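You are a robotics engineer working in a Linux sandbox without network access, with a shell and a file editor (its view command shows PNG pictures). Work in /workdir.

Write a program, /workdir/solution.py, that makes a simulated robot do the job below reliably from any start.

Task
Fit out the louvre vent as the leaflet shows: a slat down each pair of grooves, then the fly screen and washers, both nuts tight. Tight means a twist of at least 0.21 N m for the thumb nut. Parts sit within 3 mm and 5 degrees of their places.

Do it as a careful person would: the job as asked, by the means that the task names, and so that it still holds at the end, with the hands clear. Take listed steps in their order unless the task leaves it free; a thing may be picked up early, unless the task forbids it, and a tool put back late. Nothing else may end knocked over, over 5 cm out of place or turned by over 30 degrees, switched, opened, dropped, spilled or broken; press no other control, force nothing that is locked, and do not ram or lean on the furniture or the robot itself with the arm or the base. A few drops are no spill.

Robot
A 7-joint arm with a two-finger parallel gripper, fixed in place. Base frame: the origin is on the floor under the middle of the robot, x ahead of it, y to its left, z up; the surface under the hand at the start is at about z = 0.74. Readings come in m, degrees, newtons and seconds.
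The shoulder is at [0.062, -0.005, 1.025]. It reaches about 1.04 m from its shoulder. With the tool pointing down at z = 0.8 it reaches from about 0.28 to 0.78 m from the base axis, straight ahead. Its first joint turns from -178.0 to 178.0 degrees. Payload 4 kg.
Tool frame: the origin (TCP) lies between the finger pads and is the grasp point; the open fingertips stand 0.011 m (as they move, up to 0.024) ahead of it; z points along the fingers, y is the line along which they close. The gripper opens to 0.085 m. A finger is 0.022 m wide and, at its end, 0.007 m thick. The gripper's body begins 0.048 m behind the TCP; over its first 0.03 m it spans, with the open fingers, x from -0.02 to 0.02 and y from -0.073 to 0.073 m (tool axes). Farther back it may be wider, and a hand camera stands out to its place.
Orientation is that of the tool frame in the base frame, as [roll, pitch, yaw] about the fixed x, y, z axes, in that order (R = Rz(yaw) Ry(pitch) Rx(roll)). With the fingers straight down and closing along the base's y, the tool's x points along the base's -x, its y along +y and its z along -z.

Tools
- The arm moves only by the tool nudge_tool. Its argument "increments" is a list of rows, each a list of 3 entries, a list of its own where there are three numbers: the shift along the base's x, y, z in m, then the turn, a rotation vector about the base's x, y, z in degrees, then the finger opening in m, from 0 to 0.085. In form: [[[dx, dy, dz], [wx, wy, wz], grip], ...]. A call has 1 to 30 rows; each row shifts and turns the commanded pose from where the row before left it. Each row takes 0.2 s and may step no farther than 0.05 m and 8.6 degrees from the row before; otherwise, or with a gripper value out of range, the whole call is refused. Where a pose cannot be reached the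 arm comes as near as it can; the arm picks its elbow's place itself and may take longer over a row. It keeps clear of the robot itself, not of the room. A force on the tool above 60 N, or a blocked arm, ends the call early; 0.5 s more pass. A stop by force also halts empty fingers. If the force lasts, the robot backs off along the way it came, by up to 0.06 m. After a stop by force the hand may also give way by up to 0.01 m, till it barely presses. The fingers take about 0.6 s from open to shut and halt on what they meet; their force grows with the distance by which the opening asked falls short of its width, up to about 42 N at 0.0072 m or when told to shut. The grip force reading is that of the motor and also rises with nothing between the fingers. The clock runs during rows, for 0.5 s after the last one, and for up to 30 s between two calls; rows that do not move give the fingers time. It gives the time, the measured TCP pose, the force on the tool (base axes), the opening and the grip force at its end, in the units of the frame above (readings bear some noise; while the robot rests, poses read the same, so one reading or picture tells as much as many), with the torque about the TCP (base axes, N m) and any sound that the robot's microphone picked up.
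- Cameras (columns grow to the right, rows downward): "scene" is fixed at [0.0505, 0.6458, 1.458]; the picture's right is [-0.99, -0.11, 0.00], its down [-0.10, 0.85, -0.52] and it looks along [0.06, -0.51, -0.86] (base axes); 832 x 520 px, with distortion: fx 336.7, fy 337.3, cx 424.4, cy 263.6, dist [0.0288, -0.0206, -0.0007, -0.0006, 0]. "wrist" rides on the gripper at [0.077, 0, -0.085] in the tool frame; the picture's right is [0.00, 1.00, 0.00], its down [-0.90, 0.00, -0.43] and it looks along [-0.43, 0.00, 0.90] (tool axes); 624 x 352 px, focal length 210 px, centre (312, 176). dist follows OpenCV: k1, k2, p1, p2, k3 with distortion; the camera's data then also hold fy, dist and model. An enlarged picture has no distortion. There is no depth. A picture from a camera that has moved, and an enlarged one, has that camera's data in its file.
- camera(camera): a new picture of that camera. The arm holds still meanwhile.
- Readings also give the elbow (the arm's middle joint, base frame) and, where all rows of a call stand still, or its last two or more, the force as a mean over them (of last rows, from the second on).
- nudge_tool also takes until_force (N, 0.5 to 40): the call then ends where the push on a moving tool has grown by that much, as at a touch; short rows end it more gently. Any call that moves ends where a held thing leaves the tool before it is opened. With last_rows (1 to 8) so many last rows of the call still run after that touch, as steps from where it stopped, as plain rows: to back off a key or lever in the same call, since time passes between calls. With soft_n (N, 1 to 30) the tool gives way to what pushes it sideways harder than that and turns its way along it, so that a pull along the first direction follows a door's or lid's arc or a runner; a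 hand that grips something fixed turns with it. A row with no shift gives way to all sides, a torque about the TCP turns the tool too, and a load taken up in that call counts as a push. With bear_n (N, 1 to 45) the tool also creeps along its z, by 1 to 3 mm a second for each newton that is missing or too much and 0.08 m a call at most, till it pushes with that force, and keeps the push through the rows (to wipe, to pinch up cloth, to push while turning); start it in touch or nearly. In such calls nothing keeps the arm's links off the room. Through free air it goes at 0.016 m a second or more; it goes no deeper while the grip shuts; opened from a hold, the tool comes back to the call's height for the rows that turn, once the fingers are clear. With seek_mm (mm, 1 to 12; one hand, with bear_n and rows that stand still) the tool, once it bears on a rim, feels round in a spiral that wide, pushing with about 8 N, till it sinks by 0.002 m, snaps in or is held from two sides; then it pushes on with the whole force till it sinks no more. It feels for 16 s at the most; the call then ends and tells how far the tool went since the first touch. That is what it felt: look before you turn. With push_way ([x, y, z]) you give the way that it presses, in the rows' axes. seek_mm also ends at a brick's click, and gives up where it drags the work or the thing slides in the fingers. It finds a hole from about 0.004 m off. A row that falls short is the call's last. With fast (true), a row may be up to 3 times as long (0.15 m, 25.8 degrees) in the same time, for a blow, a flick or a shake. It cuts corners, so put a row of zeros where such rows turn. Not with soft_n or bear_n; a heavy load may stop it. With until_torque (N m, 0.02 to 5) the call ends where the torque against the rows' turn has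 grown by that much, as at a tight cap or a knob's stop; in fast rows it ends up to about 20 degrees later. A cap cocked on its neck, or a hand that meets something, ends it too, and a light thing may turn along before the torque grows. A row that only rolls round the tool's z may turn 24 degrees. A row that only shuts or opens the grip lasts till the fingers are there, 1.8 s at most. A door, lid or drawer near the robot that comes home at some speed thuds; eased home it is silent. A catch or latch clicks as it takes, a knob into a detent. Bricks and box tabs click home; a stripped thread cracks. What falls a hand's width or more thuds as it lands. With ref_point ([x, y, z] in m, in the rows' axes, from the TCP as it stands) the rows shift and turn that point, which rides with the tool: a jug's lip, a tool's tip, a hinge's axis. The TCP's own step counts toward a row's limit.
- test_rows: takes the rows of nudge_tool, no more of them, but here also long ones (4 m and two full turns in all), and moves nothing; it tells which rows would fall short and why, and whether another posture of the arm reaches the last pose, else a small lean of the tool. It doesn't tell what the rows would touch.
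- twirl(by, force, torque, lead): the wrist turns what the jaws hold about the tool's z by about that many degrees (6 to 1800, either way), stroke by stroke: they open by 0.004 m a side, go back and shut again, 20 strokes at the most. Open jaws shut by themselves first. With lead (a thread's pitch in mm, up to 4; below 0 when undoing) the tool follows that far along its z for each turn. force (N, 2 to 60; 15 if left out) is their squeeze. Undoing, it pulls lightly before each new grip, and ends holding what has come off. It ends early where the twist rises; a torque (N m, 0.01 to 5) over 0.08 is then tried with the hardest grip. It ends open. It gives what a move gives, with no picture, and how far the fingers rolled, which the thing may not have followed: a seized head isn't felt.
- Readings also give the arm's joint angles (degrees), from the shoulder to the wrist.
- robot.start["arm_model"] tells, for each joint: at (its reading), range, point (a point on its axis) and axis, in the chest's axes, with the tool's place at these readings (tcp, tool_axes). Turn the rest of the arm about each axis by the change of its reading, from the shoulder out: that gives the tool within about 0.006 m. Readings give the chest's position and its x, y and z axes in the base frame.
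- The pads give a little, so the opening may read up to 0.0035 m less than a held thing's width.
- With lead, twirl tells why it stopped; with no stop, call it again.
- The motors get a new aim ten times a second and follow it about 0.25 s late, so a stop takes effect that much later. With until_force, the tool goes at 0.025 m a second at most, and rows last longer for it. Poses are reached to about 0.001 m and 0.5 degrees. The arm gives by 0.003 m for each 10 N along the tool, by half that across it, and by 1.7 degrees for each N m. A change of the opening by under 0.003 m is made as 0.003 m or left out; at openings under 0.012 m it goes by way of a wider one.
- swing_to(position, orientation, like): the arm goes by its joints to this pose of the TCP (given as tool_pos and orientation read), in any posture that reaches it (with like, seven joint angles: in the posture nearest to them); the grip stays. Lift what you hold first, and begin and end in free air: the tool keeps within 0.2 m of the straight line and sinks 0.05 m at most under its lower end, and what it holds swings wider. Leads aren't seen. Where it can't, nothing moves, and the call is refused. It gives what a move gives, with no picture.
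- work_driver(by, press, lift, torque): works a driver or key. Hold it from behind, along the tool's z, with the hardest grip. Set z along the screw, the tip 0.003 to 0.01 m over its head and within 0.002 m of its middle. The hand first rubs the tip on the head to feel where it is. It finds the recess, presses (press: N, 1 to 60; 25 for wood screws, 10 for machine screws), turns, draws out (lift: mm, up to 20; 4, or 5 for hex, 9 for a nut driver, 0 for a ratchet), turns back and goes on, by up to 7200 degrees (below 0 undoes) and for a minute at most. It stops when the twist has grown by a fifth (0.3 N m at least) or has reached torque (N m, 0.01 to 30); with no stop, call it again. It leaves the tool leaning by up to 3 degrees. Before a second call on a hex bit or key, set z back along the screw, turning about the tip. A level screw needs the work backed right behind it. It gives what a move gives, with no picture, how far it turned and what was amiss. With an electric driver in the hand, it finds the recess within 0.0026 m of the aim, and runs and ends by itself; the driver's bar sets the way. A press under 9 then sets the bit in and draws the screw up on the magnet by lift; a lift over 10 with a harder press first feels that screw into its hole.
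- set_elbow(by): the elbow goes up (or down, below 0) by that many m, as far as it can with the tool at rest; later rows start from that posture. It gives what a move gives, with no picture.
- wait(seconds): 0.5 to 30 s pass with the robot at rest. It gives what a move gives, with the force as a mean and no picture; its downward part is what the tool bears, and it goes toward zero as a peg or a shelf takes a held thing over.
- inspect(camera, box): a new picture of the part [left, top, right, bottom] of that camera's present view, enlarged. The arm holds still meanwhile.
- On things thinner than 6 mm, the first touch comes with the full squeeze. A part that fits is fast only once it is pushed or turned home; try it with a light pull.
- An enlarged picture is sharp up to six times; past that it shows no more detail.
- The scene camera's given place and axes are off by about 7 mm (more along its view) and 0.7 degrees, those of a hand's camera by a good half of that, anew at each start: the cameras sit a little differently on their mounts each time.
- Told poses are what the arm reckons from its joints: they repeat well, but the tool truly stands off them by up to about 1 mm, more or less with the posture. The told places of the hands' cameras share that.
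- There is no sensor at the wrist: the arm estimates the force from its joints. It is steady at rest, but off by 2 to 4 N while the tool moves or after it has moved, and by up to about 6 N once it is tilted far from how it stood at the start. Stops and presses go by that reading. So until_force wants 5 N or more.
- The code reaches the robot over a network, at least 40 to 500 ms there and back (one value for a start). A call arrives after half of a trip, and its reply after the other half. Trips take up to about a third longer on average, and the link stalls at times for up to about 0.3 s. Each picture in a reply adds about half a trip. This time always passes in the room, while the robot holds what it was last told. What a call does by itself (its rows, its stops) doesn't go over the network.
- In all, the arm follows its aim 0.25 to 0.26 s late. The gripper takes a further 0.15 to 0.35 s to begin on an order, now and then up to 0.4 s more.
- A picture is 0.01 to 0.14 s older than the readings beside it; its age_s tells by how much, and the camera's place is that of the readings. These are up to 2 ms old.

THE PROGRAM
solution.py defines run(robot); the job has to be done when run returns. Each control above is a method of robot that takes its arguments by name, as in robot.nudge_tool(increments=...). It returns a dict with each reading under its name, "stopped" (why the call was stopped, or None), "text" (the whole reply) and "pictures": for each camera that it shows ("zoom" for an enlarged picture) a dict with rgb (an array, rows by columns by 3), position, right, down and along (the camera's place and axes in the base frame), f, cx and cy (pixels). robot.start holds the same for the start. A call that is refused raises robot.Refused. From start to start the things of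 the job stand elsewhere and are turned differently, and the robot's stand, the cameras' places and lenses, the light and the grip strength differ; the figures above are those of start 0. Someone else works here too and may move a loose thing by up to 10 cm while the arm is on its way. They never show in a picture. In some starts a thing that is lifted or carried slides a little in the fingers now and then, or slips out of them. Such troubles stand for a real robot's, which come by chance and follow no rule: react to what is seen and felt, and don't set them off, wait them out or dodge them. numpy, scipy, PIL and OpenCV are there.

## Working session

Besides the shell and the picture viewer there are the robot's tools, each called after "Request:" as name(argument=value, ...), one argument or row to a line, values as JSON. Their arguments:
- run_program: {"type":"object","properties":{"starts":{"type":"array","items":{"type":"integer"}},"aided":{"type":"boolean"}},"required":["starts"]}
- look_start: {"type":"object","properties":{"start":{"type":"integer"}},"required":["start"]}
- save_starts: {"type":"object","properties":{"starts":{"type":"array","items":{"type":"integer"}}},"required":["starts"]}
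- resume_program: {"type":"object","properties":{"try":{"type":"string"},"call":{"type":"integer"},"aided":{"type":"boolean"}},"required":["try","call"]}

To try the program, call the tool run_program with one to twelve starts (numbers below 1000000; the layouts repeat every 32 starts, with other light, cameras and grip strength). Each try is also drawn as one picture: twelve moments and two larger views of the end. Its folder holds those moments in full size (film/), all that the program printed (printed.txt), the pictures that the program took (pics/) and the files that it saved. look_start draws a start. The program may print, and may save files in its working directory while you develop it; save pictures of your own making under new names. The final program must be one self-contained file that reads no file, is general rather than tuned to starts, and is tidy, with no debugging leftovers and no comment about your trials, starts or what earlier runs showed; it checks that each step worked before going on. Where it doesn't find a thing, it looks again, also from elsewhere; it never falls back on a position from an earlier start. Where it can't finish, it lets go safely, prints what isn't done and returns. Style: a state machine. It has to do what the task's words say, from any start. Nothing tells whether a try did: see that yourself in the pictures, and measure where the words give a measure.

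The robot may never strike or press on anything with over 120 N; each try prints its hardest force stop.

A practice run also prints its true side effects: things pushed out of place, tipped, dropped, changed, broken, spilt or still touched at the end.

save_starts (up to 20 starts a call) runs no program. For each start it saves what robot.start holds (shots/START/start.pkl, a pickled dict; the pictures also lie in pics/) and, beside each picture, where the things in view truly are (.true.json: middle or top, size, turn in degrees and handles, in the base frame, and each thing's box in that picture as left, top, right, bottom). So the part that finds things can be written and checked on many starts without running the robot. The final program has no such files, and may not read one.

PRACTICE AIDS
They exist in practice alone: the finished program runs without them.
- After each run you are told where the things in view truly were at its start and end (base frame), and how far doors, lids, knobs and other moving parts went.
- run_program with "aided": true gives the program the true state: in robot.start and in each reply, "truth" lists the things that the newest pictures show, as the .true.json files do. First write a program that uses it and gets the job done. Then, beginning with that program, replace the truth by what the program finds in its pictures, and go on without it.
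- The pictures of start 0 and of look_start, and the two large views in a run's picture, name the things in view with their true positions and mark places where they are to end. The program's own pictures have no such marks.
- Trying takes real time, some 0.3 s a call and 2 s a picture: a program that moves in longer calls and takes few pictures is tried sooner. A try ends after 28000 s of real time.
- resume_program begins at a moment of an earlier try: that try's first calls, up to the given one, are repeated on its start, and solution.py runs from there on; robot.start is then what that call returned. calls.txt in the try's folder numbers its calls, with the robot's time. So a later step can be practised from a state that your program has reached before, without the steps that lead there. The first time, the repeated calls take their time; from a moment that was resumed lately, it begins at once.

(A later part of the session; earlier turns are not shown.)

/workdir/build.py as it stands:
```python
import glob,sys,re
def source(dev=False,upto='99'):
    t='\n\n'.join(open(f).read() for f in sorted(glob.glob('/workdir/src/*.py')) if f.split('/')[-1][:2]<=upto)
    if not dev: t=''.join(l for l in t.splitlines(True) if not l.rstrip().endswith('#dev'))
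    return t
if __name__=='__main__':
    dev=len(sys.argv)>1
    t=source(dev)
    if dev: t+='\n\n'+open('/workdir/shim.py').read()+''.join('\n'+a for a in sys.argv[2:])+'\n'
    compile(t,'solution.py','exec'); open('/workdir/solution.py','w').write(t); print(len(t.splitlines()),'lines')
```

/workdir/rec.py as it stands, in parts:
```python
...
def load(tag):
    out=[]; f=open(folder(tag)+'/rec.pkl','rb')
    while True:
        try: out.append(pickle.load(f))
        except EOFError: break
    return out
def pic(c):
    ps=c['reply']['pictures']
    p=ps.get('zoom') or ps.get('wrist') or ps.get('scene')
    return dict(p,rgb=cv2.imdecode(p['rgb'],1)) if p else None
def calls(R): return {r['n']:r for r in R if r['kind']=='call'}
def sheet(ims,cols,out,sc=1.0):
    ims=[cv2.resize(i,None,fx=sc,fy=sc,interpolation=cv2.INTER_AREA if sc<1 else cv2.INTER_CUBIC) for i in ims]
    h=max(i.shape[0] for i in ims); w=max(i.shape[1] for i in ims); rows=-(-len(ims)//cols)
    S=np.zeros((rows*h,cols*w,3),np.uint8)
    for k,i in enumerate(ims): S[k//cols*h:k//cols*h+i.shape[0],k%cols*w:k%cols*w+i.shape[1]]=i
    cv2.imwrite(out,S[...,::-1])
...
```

Request:
run_program(
  starts=[136,137,138,139,140,141,142,143,144,145,146,147],
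)

```text
start 136: the program ran to its end; ended at 1319 s after 592 calls; force stops 0; side effects: none; picture: runs/039_start136/film.png
truly, at the start (base frame, m): louvre slat middle [0.313, 0.475, 0.775], turned -69.0 degrees; louvre slat middle [0.356, 0.492, 0.775], turned -69.0 degrees; louvre slat middle [0.399, 0.508, 0.775], turned -69.0 degrees; louvre slat middle [0.442, 0.525, 0.775], turned -69.0 degrees; louvre slat middle [0.485, 0.541, 0.775], turned -69.0 degrees; louvre slat middle [0.528, 0.557, 0.775], turned -69.0 degrees; fly screen middle [0.405, -0.176, 0.755], turned 79.0 degrees; rubber washer middle [0.597, -0.119, 0.744], turned 24.0 degrees; rubber washer middle [0.642, 0.24, 0.744], turned -123.0 degrees; thumb nut middle [0.759, -0.108, 0.748], turned -158.0 degrees; thumb nut middle [0.637, 0.018, 0.748], turned -146.0 degrees; louvre frame middle [0.45, 0.2, 0.782], turned -90.0 degrees; leaflet middle [0.822, 0.196, 0.873], turned -91.0 degrees
truly, at the end (base frame, m): louvre slat middle [0.365, 0.2, 0.77], turned 90.0 degrees; louvre slat middle [0.399, 0.199, 0.77], turned 90.0 degrees; louvre slat middle [0.433, 0.2, 0.77], turned 90.0 degrees; louvre slat middle [0.467, 0.201, 0.77], turned 90.0 degrees; louvre slat middle [0.501, 0.2, 0.77], turned 90.0 degrees; louvre slat middle [0.535, 0.2, 0.77], turned 90.0 degrees; fly screen middle [0.451, 0.2, 0.81], turned 90.0 degrees; rubber washer middle [0.449, 0.314, 0.807], turned -52.0 degrees; rubber washer middle [0.45, 0.087, 0.807], turned -30.0 degrees; thumb nut middle [0.45, 0.086, 0.819], turned -8.0 degrees; thumb nut middle [0.45, 0.314, 0.819], turned 104.0 degrees; louvre frame middle [0.45, 0.2, 0.782], turned -90.0 degrees; leaflet middle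 [0.822, 0.196, 0.873], turned -91.0 degrees
setback: the nut is not where it was
done: six slats, the fly screen and both washers are in place, and both nuts are tight

start 137: the program ran to its end; ended at 1165 s after 524 calls; force stops 0; side effects: none; picture: runs/039_start137/film.png
truly, at the start (base frame, m): louvre slat middle [0.47, 0.366, 0.775], turned -79.0 degrees; louvre slat middle [0.515, 0.375, 0.775], turned -79.0 degrees; louvre slat middle [0.56, 0.385, 0.775], turned -79.0 degrees; louvre slat middle [0.605, 0.394, 0.775], turned -79.0 degrees; louvre slat middle [0.65, 0.403, 0.775], turned -79.0 degrees; louvre slat middle [0.696, 0.412, 0.775], turned -79.0 degrees; fly screen middle [0.515, -0.19, 0.755], turned -90.0 degrees; rubber washer middle [0.747, 0.067, 0.744], turned -147.0 degrees; rubber washer middle [0.709, -0.275, 0.744], turned -70.0 degrees; thumb nut middle [0.753, -0.042, 0.748], turned 17.0 degrees; thumb nut middle [0.618, -0.352, 0.748], turned -167.0 degrees; louvre frame middle [0.55, 0.1, 0.782], turned -90.0 degrees
truly, at the end (base frame, m): louvre slat middle [0.465, 0.1, 0.77], turned 90.0 degrees; louvre slat middle [0.499, 0.101, 0.77], turned 90.0 degrees; louvre slat middle [0.533, 0.101, 0.77], turned 90.0 degrees; louvre slat middle [0.567, 0.1, 0.77], turned 90.0 degrees; louvre slat middle [0.601, 0.101, 0.77], turned 90.0 degrees; louvre slat middle [0.635, 0.1, 0.77], turned 90.0 degrees; fly screen middle [0.549, 0.099, 0.81], turned -90.0 degrees; rubber washer middle [0.55, -0.014, 0.807], turned 51.0 degrees; thumb nut middle [0.55, -0.014, 0.819], turned -86.0 degrees; louvre frame middle [0.55, 0.1, 0.782], turned -90.0 degrees; leaflet middle [0.915, 0.071, 0.873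], turned -93.0 degrees
done: six slats, the fly screen and both washers are in place, and both nuts are tight

start 138: the program ran to its end; ended at 1503 s after 569 calls; force stops 0; side effects: none; picture: runs/039_start138/film.png
truly, at the start (base frame, m): louvre slat middle [0.493, -0.032, 0.775], turned -112.0 degrees; louvre slat middle [0.536, -0.049, 0.775], turned -112.0 degrees; louvre slat middle [0.579, -0.066, 0.775], turned -112.0 degrees; louvre slat middle [0.621, -0.083, 0.775], turned -112.0 degrees; louvre slat middle [0.664, -0.099, 0.775], turned -112.0 degrees; louvre slat middle [0.707, -0.116, 0.775], turned -112.0 degrees; fly screen middle [0.063, -0.555, 0.755], turned 58.0 degrees; rubber washer middle [0.207, -0.435, 0.744], turned -86.0 degrees; rubber washer middle [0.359, -0.515, 0.744], turned 73.0 degrees; thumb nut middle [0.24, -0.398, 0.748], turned 42.0 degrees; thumb nut middle [0.258, -0.716, 0.748], turned -53.0 degrees; louvre frame middle [0.353, -0.283, 0.782], turned -135.0 degrees; slat rack middle [0.6, -0.074, 0.753], turned -112.0 degrees; leaflet middle [0.516, -0.587, 0.873], turned -145.0 degrees
truly, at the end (base frame, m): louvre slat middle [0.342, -0.27, 0.77], turned 45.0 degrees; louvre slat middle [0.318, -0.247, 0.77], turned 45.0 degrees; louvre slat middle [0.294, -0.223, 0.77], turned 45.0 degrees; louvre slat middle [0.365, -0.296, 0.77], turned 45.0 degrees; louvre slat middle [0.39, -0.319, 0.77], turned 45.0 degrees; louvre slat middle [0.413, -0.344, 0.77], turned 45.0 degrees; fly screen middle [0.353, -0.282, 0.81], turned 45.0 degrees; rubber washer middle [0.274, -0.363, 0.807], turned 94.0 degrees; rubber washer middle [0.434, -0.202, 0.807], turned 42.0 degrees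; thumb nut middle [0.434, -0.202, 0.819], turned 172.0 degrees; thumb nut middle [0.273, -0.363, 0.819], turned -30.0 degrees; louvre frame middle [0.353, -0.283, 0.782], turned -135.0 degrees; leaflet middle [0.516, -0.587, 0.873], turned -145.0 degrees
done: six slats, the fly screen and both washers are in place, and both nuts are tight

start 139: the program ran to its end; ended at 1414 s after 646 calls; force stops 0; side effects: none; picture: runs/039_start139/film.png
truly, at the start (base frame, m): louvre slat middle [0.298, 0.435, 0.775], turned -86.0 degrees; louvre slat middle [0.344, 0.438, 0.775], turned -86.0 degrees; louvre slat middle [0.39, 0.441, 0.775], turned -86.0 degrees; louvre slat middle [0.436, 0.444, 0.775], turned -86.0 degrees; louvre slat middle [0.482, 0.447, 0.775], turned -86.0 degrees; louvre slat middle [0.528, 0.451, 0.775], turned -86.0 degrees; fly screen middle [0.388, -0.168, 0.755], turned 0.0 degrees; rubber washer middle [0.553, -0.162, 0.744], turned 157.0 degrees; rubber washer middle [0.603, -0.16, 0.744], turned -158.0 degrees; thumb nut middle [0.597, -0.264, 0.748], turned 44.0 degrees; thumb nut middle [0.636, -0.044, 0.748], turned -4.0 degrees; louvre frame middle [0.45, 0.15, 0.782], turned -90.0 degrees; slat rack middle [0.413, 0.443, 0.753], turned -86.0 degrees
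truly, at the end (base frame, m): louvre slat middle [0.365, 0.149, 0.77], turned 90.0 degrees; louvre slat middle [0.399, 0.15, 0.77], turned 90.0 degrees; louvre slat middle [0.433, 0.15, 0.77], turned 90.0 degrees; louvre slat middle [0.467, 0.15, 0.77], turned 90.0 degrees; louvre slat middle [0.501, 0.15, 0.77], turned 90.0 degrees; louvre slat middle [0.535, 0.15, 0.77], turned 90.0 degrees; fly screen middle [0.449, 0.15, 0.81], turned -90.0 degrees; rubber washer middle [0.45, 0.263, 0.807], turned 80.0 degrees; rubber washer middle [0.45, 0.037, 0.807], turned -56.0 degrees; thumb nut middle [0.45, 0.036, 0.819], turned 132.0 degrees; thumb nut middle [0.45, 0.264, 0.819], turned -106.0 degrees; louvre frame middle [0.45, 0.15, 0.782], turned -90.0 degrees; leaflet middle [0.811, 0.076, 0.873], turned -86.0 degrees
done: six slats, the fly screen and both washers are in place, and both nuts are tight

start 140: the program ran to its end; ended at 1350 s after 536 calls; force stops 0; side effects: none; picture: runs/039_start140/film.png
truly, at the start (base frame, m): louvre slat middle [0.338, 0.468, 0.775], turned -87.0 degrees; louvre slat middle [0.383, 0.47, 0.775], turned -87.0 degrees; louvre slat middle [0.429, 0.473, 0.775], turned -87.0 degrees; louvre slat middle [0.475, 0.476, 0.775], turned -87.0 degrees; louvre slat middle [0.521, 0.478, 0.775], turned -87.0 degrees; louvre slat middle [0.567, 0.481, 0.775], turned -87.0 degrees; fly screen middle [0.419, -0.096, 0.755], turned -2.0 degrees; rubber washer middle [0.632, 0.075, 0.744], turned -122.0 degrees; rubber washer middle [0.503, -0.278, 0.744], turned 88.0 degrees; thumb nut middle [0.702, -0.074, 0.748], turned 38.0 degrees; thumb nut middle [0.642, 0.184, 0.748], turned -76.0 degrees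; louvre frame middle [0.45, 0.2, 0.782], turned -90.0 degrees; slat rack middle [0.452, 0.474, 0.753], turned -87.0 degrees
truly, at the end (base frame, m): louvre slat middle [0.365, 0.199, 0.77], turned 90.0 degrees; louvre slat middle [0.399, 0.201, 0.77], turned 90.0 degrees; louvre slat middle [0.433, 0.199, 0.77], turned 90.0 degrees; louvre slat middle [0.467, 0.199, 0.77], turned 90.0 degrees; louvre slat middle [0.501, 0.2, 0.77], turned 90.0 degrees; louvre slat middle [0.535, 0.201, 0.77], turned 90.0 degrees; fly screen middle [0.449, 0.2, 0.81], turned -90.0 degrees; rubber washer middle [0.45, 0.314, 0.807], turned 153.0 degrees; rubber washer middle [0.45, 0.086, 0.807], turned -155.0 degrees; thumb nut middle [0.45, 0.314, 0.819], turned 43.0 degrees; thumb nut middle [0.45, 0.086, 0.819], turned -15.0 degrees; louvre frame middle [0.45, 0.2, 0.782], turned -90.0 degrees; leaflet middle [0.817, 0.173, 0.873], turned -90.0 degrees
done: six slats, the fly screen and both washers are in place, and both nuts are tight

start 141: the program ran to its end; ended at 1295 s after 570 calls; force stops 0; side effects: none; picture: runs/039_start141/film.png
truly, at the start (base frame, m): louvre slat middle [0.313, 0.432, 0.775], turned -66.0 degrees; louvre slat middle [0.355, 0.45, 0.775], turned -66.0 degrees; louvre slat middle [0.397, 0.468, 0.775], turned -66.0 degrees; louvre slat middle [0.439, 0.487, 0.775], turned -66.0 degrees; louvre slat middle [0.481, 0.505, 0.775], turned -66.0 degrees; louvre slat middle [0.524, 0.523, 0.775], turned -66.0 degrees; fly screen middle [0.406, -0.255, 0.755], turned -69.0 degrees; rubber washer middle [0.634, 0.197, 0.744], turned 175.0 degrees; rubber washer middle [0.604, -0.168, 0.744], turned 160.0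 degrees; thumb nut middle [0.628, -0.288, 0.748], turned 117.0 degrees; thumb nut middle [0.616, -0.1, 0.748], turned 42.0 degrees; louvre frame middle [0.45, 0.15, 0.782], turned -90.0 degrees; slat rack middle [0.418, 0.478, 0.753], turned -66.0 degrees
truly, at the end (base frame, m): louvre slat middle [0.365, 0.15, 0.77], turned 90.0 degrees; louvre slat middle [0.399, 0.151, 0.77], turned 90.0 degrees; louvre slat middle [0.433, 0.15, 0.77], turned 90.0 degrees; louvre slat middle [0.467, 0.15, 0.77], turned 90.0 degrees; louvre slat middle [0.501, 0.15, 0.77], turned 90.0 degrees; louvre slat middle [0.535, 0.15, 0.77], turned 90.0 degrees; fly screen middle [0.449, 0.15, 0.81], turned -90.0 degrees; rubber washer middle [0.449, 0.036, 0.807], turned -95.0 degrees; rubber washer middle [0.45, 0.263, 0.807], turned 128.0 degrees; thumb nut middle [0.45, 0.036, 0.819], turned -160.0 degrees; thumb nut middle [0.45, 0.264, 0.819], turned -70.0 degrees; louvre frame middle [0.45, 0.15, 0.782], turned -90.0 degrees; leaflet middle [0.8, 0.096, 0.873], turned -95.0 degrees
done: six slats, the fly screen and both washers are in place, and both nuts are tight

start 142: the program ran to its end; ended at 1457 s after 528 calls; force stops 0; side effects: none; picture: runs/039_start142/film.png
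truly, at the start (base frame, m): louvre slat middle [0.401, 0.33, 0.775], turned -82.0 degrees; louvre slat middle [0.447, 0.337, 0.775], turned -82.0 degrees; louvre slat middle [0.492, 0.343, 0.775], turned -82.0 degrees; louvre slat middle [0.538, 0.349, 0.775], turned -82.0 degrees; louvre slat middle [0.584, 0.356, 0.775], turned -82.0 degrees; louvre slat middle [0.629, 0.362, 0.775], turned -82.0 degrees; fly screen middle [0.546, -0.313, 0.755], turned 103.0 degrees; rubber washer middle [0.762, 0.115, 0.744], turned -72.0 degrees; rubber washer middle [0.769, -0.236, 0.744], turned 154.0 degrees; thumb nut middle [0.784, -0.303, 0.748], turned -165.0 degrees; thumb nut middle [0.778, -0.088, 0.748], turned -113.0 degrees; slat rack middle [0.515, 0.346, 0.753], turned -82.0 degrees; louvre frame middle [0.55, 0.05, 0.782], turned -90.0 degrees
truly, at the end (base frame, m): louvre slat middle [0.465, 0.05, 0.77], turned 90.0 degrees; louvre slat middle [0.499, 0.05, 0.77], turned 90.0 degrees; louvre slat middle [0.533, 0.05, 0.77], turned 90.0 degrees; louvre slat middle [0.567, 0.05, 0.77], turned 90.0 degrees; louvre slat middle [0.601, 0.05, 0.77], turned 90.0 degrees; louvre slat middle [0.635, 0.051, 0.77], turned 90.0 degrees; fly screen middle [0.551, 0.051, 0.81], turned 90.0 degrees; rubber washer middle [0.55, -0.063, 0.807], turned -150.0 degrees; rubber washer middle [0.55, 0.163, 0.807], turned 75.0 degrees; thumb nut middle [0.55, -0.064, 0.819], turned -74.0 degrees; thumb nut middle [0.55, 0.164, 0.819], turned 103.0 degrees; louvre frame middle [0.55, 0.05, 0.782], turned -90.0 degrees; leaflet middle [0.916, 0.077, 0.873], turned -91.0 degrees
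done: six slats, the fly screen and both washers are in place, and both nuts are tight

start 143: the program ran to its end; ended at 1335 s after 512 calls; force stops 0; side effects: none; picture: runs/039_start143/film.png
truly, at the start (base frame, m): louvre slat middle [0.434, 0.501, 0.775], turned -94.0 degrees; louvre slat middle [0.48, 0.498, 0.775], turned -94.0 degrees; louvre slat middle [0.526, 0.495, 0.775], turned -94.0 degrees; louvre slat middle [0.572, 0.492, 0.775], turned -94.0 degrees; louvre slat middle [0.617, 0.488, 0.775], turned -94.0 degrees; louvre slat middle [0.663, 0.485, 0.775], turned -94.0 degrees; fly screen middle [0.467, -0.124, 0.755], turned 99.0 degrees; rubber washer middle [0.65, -0.226, 0.744], turned -30.0 degrees; rubber washer middle [0.682, 0.271, 0.744], turned -37.0 degrees; thumb nut middle [0.687, 0.121, 0.748], turned 6.0 degrees; thumb nut middle [0.671, -0.112, 0.748], turned -119.0 degrees; louvre frame middle [0.5, 0.2, 0.782], turned -90.0 degrees
truly, at the end (base frame, m): louvre slat middle [0.415, 0.2, 0.77], turned 90.0 degrees; louvre slat middle [0.449, 0.2, 0.77], turned 90.0 degrees; louvre slat middle [0.483, 0.2, 0.77], turned 90.0 degrees; louvre slat middle [0.517, 0.201, 0.77], turned 90.0 degrees; louvre slat middle [0.551, 0.201, 0.77], turned 90.0 degrees; louvre slat middle [0.585, 0.2, 0.77], turned 90.0 degrees; fly screen middle [0.499, 0.201, 0.81], turned 90.0 degrees; rubber washer middle [0.499, 0.087, 0.807], turned 71.0 degrees; rubber washer middle [0.5, 0.314, 0.807], turned -130.0 degrees; thumb nut middle [0.5, 0.314, 0.819], turned -103.0 degrees; thumb nut middle [0.5, 0.086, 0.819], turned -50.0 degrees; louvre frame middle [0.5, 0.2, 0.782], turned -90.0 degrees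; leaflet middle [0.846, 0.18, 0.873], turned -89.0 degrees
done: six slats, the fly screen and both washers are in place, and both nuts are tight

start 144: the program ran to its end; ended at 1762 s after 802 calls; force stops 0; side effects: none; picture: runs/039_start144/film.png
truly, at the start (base frame, m): louvre slat middle [0.409, 0.399, 0.775], turned -77.0 degrees; louvre slat middle [0.454, 0.41, 0.775], turned -77.0 degrees; louvre slat middle [0.499, 0.42, 0.775], turned -77.0 degrees; louvre slat middle [0.544, 0.43, 0.775], turned -77.0 degrees; louvre slat middle [0.589, 0.44, 0.775], turned -77.0 degrees; louvre slat middle [0.633, 0.45, 0.775], turned -77.0 degrees; fly screen middle [0.437, -0.193, 0.755], turned -88.0 degrees; rubber washer middle [0.673, -0.067, 0.744], turned 108.0 degrees; rubber washer middle [0.669, -0.167, 0.744], turned -10.0 degrees; thumb nut middle [0.617, -0.307, 0.748], turned -136.0 degrees; thumb nut middle [0.713, -0.225, 0.748], turned 117.0 degrees; louvre frame middle [0.5, 0.1, 0.782], turned -90.0 degrees
truly, at the end (base frame, m): louvre slat middle [0.415, 0.1, 0.77], turned 90.0 degrees; louvre slat middle [0.449, 0.1, 0.77], turned 90.0 degrees; louvre slat middle [0.483, 0.101, 0.77], turned 90.0 degrees; louvre slat middle [0.551, 0.1, 0.77], turned 90.0 degrees; louvre slat middle [0.517, 0.1, 0.77], turned 90.0 degrees; louvre slat middle [0.585, 0.1, 0.77], turned 90.0 degrees; fly screen middle [0.499, 0.1, 0.81], turned -90.0 degrees; rubber washer middle [0.5, -0.013, 0.807], turned -112.0 degrees; rubber washer middle [0.5, 0.214, 0.807], turned -83.0 degrees; thumb nut middle [0.5, -0.014, 0.819], turned -54.0 degrees; thumb nut middle [0.5, 0.214, 0.819], turned 7.0 degrees; louvre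 frame middle [0.5, 0.1, 0.782], turned -90.0 degrees; leaflet middle [0.852, 0.117, 0.873], turned -94.0 degrees
setback: the slat is not where it was
setback: the part slipped out of the fingers
setback: the part slipped out of the fingers
done: six slats, the fly screen and both washers are in place, and both nuts are tight

start 145: the program ran to its end; ended at 1275 s after 566 calls; force stops 0; side effects: none; picture: runs/039_start145/film.png
truly, at the start (base frame, m): louvre slat middle [0.374, 0.392, 0.775], turned -66.0 degrees; louvre slat middle [0.416, 0.41, 0.775], turned -66.0 degrees; louvre slat middle [0.459, 0.429, 0.775], turned -66.0 degrees; louvre slat middle [0.501, 0.447, 0.775], turned -66.0 degrees; louvre slat middle [0.543, 0.465, 0.775], turned -66.0 degrees; louvre slat middle [0.585, 0.484, 0.775], turned -66.0 degrees; fly screen middle [0.416, -0.21, 0.755], turned -102.0 degrees; rubber washer middle [0.634, -0.127, 0.744], turned -19.0 degrees; rubber washer middle [0.636, 0.248, 0.744], turned -128.0 degrees; thumb nut middle [0.574, -0.021, 0.748], turned -121.0 degrees; thumb nut middle [0.628, -0.287, 0.748], turned -102.0 degrees
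truly, at the end (base frame, m): louvre slat middle [0.365, 0.149, 0.77], turned 90.0 degrees; louvre slat middle [0.399, 0.15, 0.77], turned 90.0 degrees; louvre slat middle [0.433, 0.149, 0.77], turned 90.0 degrees; louvre slat middle [0.467, 0.15, 0.77], turned 90.0 degrees; louvre slat middle [0.501, 0.15, 0.77], turned 90.0 degrees; louvre slat middle [0.535, 0.149, 0.77], turned 90.0 degrees; fly screen middle [0.45, 0.149, 0.81], turned -90.0 degrees; rubber washer middle [0.45, 0.037, 0.807], turned -28.0 degrees; thumb nut middle [0.45, 0.264, 0.819], turned -167.0 degrees; thumb nut middle [0.45, 0.036, 0.819], turned -16.0 degrees; louvre frame middle [0.45, 0.15, 0.782], turned -90.0 degrees; leaflet middle [0.79, 0.183, 0.873], turned -87.0 degrees
done: six slats, the fly screen and both washers are in place, and both nuts are tight

start 146: the program ran to its end; ended at 1463 s after 576 calls; force stops 0; side effects: none; picture: runs/039_start146/film.png
truly, at the start (base frame, m): louvre slat middle [0.28, 0.328, 0.775], turned -90.0 degrees; louvre slat middle [0.326, 0.328, 0.775], turned -90.0 degrees; louvre slat middle [0.372, 0.328, 0.775], turned -90.0 degrees; louvre slat middle [0.418, 0.328, 0.775], turned -90.0 degrees; louvre slat middle [0.464, 0.327, 0.775], turned -90.0 degrees; louvre slat middle [0.51, 0.327, 0.775], turned -90.0 degrees; fly screen middle [0.399, -0.288, 0.755], turned 172.0 degrees; rubber washer middle [0.7, -0.17, 0.744], turned 20.0 degrees; rubber washer middle [0.647, -0.058, 0.744], turned 163.0 degrees; thumb nut middle [0.584, -0.115, 0.748], turned -80.0 degrees; thumb nut middle [0.647, -0.149, 0.748], turned -176.0 degrees; slat rack middle [0.395, 0.328, 0.753], turned -90.0 degrees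; louvre frame middle [0.45, 0.05, 0.782], turned -90.0 degrees
truly, at the end (base frame, m): louvre slat middle [0.501, 0.049, 0.77], turned 90.0 degrees; louvre slat middle [0.467, 0.05, 0.77], turned 90.0 degrees; louvre slat middle [0.433, 0.05, 0.77], turned 90.0 degrees; louvre slat middle [0.399, 0.05, 0.77], turned 90.0 degrees; louvre slat middle [0.365, 0.05, 0.77], turned 90.0 degrees; louvre slat middle [0.535, 0.051, 0.77], turned 90.0 degrees; fly screen middle [0.449, 0.049, 0.81], turned 90.0 degrees; rubber washer middle [0.45, -0.063, 0.807], turned -103.0 degrees; rubber washer middle [0.451, 0.163, 0.807], turned -111.0 degrees; thumb nut middle [0.45, -0.064, 0.819], turned 87.0 degrees; thumb nut middle [0.45, 0.164, 0.819], turned -101.0 degrees; louvre frame middle [0.45, 0.05, 0.782], turned -90.0 degrees; leaflet middle [0.792, 0.08, 0.873], turned -92.0 degrees
done: six slats, the fly screen and both washers are in place, and both nuts are tight

start 147: the program ran to its end; ended at 1574 s after 780 calls; force stops 0; side effects: none; picture: runs/039_start147/film.png
truly, at the start (base frame, m): louvre slat middle [0.379, 0.419, 0.775], turned -106.0 degrees; louvre slat middle [0.423, 0.406, 0.775], turned -106.0 degrees; louvre slat middle [0.467, 0.393, 0.775], turned -106.0 degrees; louvre slat middle [0.511, 0.38, 0.775], turned -106.0 degrees; louvre slat middle [0.555, 0.367, 0.775], turned -106.0 degrees; louvre slat middle [0.599, 0.354, 0.775], turned -106.0 degrees; fly screen middle [0.459, -0.215, 0.755], turned -177.0 degrees; rubber washer middle [0.646, 0.142, 0.744], turned -83.0 degrees; rubber washer middle [0.633, -0.21, 0.744], turned -6.0 degrees; thumb nut middle [0.731, -0.186, 0.748], turned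 2.0 degrees; thumb nut middle [0.763, -0.293, 0.748], turned 130.0 degrees; louvre frame middle [0.45, 0.1, 0.782], turned -90.0 degrees
truly, at the end (base frame, m): louvre slat middle [0.365, 0.1, 0.77], turned 90.0 degrees; louvre slat middle [0.399, 0.099, 0.77], turned 90.0 degrees; louvre slat middle [0.433, 0.101, 0.77], turned 90.0 degrees; louvre slat middle [0.467, 0.1, 0.77], turned 90.0 degrees; louvre slat middle [0.501, 0.099, 0.77], turned 90.0 degrees; louvre slat middle [0.535, 0.101, 0.77], turned 90.0 degrees; fly screen middle [0.449, 0.099, 0.81], turned -90.0 degrees; rubber washer middle [0.449, 0.214, 0.807], turned 9.0 degrees; rubber washer middle [0.449, -0.013, 0.807], turned 102.0 degrees; thumb nut middle [0.45, 0.214, 0.819], turned -107.0 degrees; thumb nut middle [0.45, -0.014, 0.819], turned -15.0 degrees; louvre frame middle [0.45, 0.1, 0.782], turned -90.0 degrees; leaflet middle [0.778, 0.166, 0.873], turned -89.0 degrees
setback: the part slipped out of the fingers
setback: the part slipped out of the fingers
setback: the nut had toppled, and has been turned
setback: the nut had toppled, and has been turned
done: six slats, the fly screen and both washers are in place, and both nuts are tight
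```

```bash
cd /workdir; python - <<'E'
import rec,cv2,numpy as np
ims=[]
for t in('039_start137','039_start145'):
    R=rec.load(t); C=rec.calls(R); ns=[n for n in C if C[n]['name']=='inspect']
    L=[l for l in open('runs/%s/log.txt'%t) if 'ring height nut' in l]; print(t,*[l.strip() for l in L],sep='\n')
    for l in L[-2:]: ims.append(rec.pic(C[int(l.split()[0])])['rgb'])
    ims.append(rec.pic(C[max(C)])['rgb'])
rec.sheet(ims,3,'v1.png',0.8)
E
for s in 144 147; do echo == $s; grep -n "SETBACK\|DROP\|stop:" runs/039_start$s/log.txt | grep -v "until\|grown\|touch" | cut -c1-150; done; grep -l "TB \|CRASH" runs/039*/log.txt
```

```text
039_start137
452 690s ring height nut [0.2308 -0.1623 0.5171] 0.9655
469 906s ring height nut [0.1525 -0.1800 -0.4188] 0.9914
503 949s ring height nut [0.2816 0.0878 0.2918] 1.00
520 1161s ring height nut [0.7128 0.3848 -0.6277] 0.9483
039_start145
496 797s ring height nut [0.2388 0.1395 0.2457] 1.00
513 1023s ring height nut [0.3489 -0.2269 -0.7787] 1.00
545 1066s ring height nut [0.1507 -0.2488 -0.0274] 1.00
562 1271s ring height nut [0.8874 0.3343 -0.6561] 1.00
== 144
56:50 104s SETBACK the slat is not where it was
244:325 552s   stop: nudge_tool stopped in row 5: the held thing left the tool; the commanded pose is now the measured one
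245:325 552s SETBACK the part slipped out of the fingers
246:325 552s DROP at [0.3594 0.0977 0.8917] lifted [-0.1836 -0.3372 0.0922] carry_slat
584:665 1190s   stop: nudge_tool stopped in row 4: the held thing left the tool; the commanded pose is now the measured one
585:665 1190s SETBACK the part slipped out of the fingers
586:665 1190s DROP at [0.6732 -0.0667 0.8196] lifted [0.0003 0.0005 0.0532] fit_ring
683:731 1278s   stop: nudge_tool stopped in row 4: the force on the tool changed by as much as was asked; the commanded pose now lies on the row's lin
703:747 1481s   stop: twirl the twist at the wrist rose to the torque asked for
705:748 1492s   stop: twirl the twist at the wrist rose to the torque asked for
706:749 1504s   stop: twirl the twist at the wrist rose to the torque asked for
736:778 1542s   stop: nudge_tool stopped in row 1: the force on the tool changed by as much as was asked; the commanded pose now lies on the row's lin
755:793 1731s   stop: twirl the twist at the wrist rose to the torque asked for
757:794 1743s   stop: twirl the twist at the wrist rose to the torque asked for
758:795 1755s   stop: twirl the twist at the wrist rose to the torque asked for
== 147
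208:319 529s   stop: nudge_tool stopped in row 5: the held thing left the tool; the commanded pose is now the measured one
209:319 529s SETBACK the part slipped out of the fingers
210:319 529s DROP at [0.6008 0.3596 0.8588] lifted [-0.0002 -0.0003 0.0597] carry_slat
464:569 902s   stop: nudge_tool stopped in row 4: the force on the tool changed by as much as was asked; the commanded pose now lies on the row's line
473:581 911s   stop: nudge_tool stopped in row 4: the force on the tool changed by as much as was asked; the commanded pose now lies on the row's line
507:619 960s   stop: nudge_tool stopped in row 4: the force on the tool changed by as much as was asked; the commanded pose now lies on the row's line
527:635 1160s   stop: twirl the twist at the wrist rose to the torque asked for
529:636 1172s   stop: twirl the twist at the wrist rose to the torque asked for
530:637 1183s   stop: twirl the twist at the wrist rose to the torque asked for
551:659 1216s   stop: swing_to the held thing left the tool; the commanded pose is now the measured one
552:659 1216s SETBACK the part slipped out of the fingers
553:659 1216s DROP at [0.6361 -0.1547 0.9034] lifted [-0.1266 0.1387 0.1358] fit_ring
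587:684 1256s SETBACK the nut had toppled, and has been turned
712:718 1306s SETBACK the nut had toppled, and has been turned
757:755 1356s   stop: nudge_tool stopped in row 1: the force on the tool changed by as much as was asked; the commanded pose now lies on the row's lin
776:770 1543s   stop: twirl the twist at the wrist rose to the torque asked for
778:771 1555s   stop: twirl the twist at the wrist rose to the torque asked for
779:772 1567s   stop: twirl the twist at the wrist rose to the torque asked for
```

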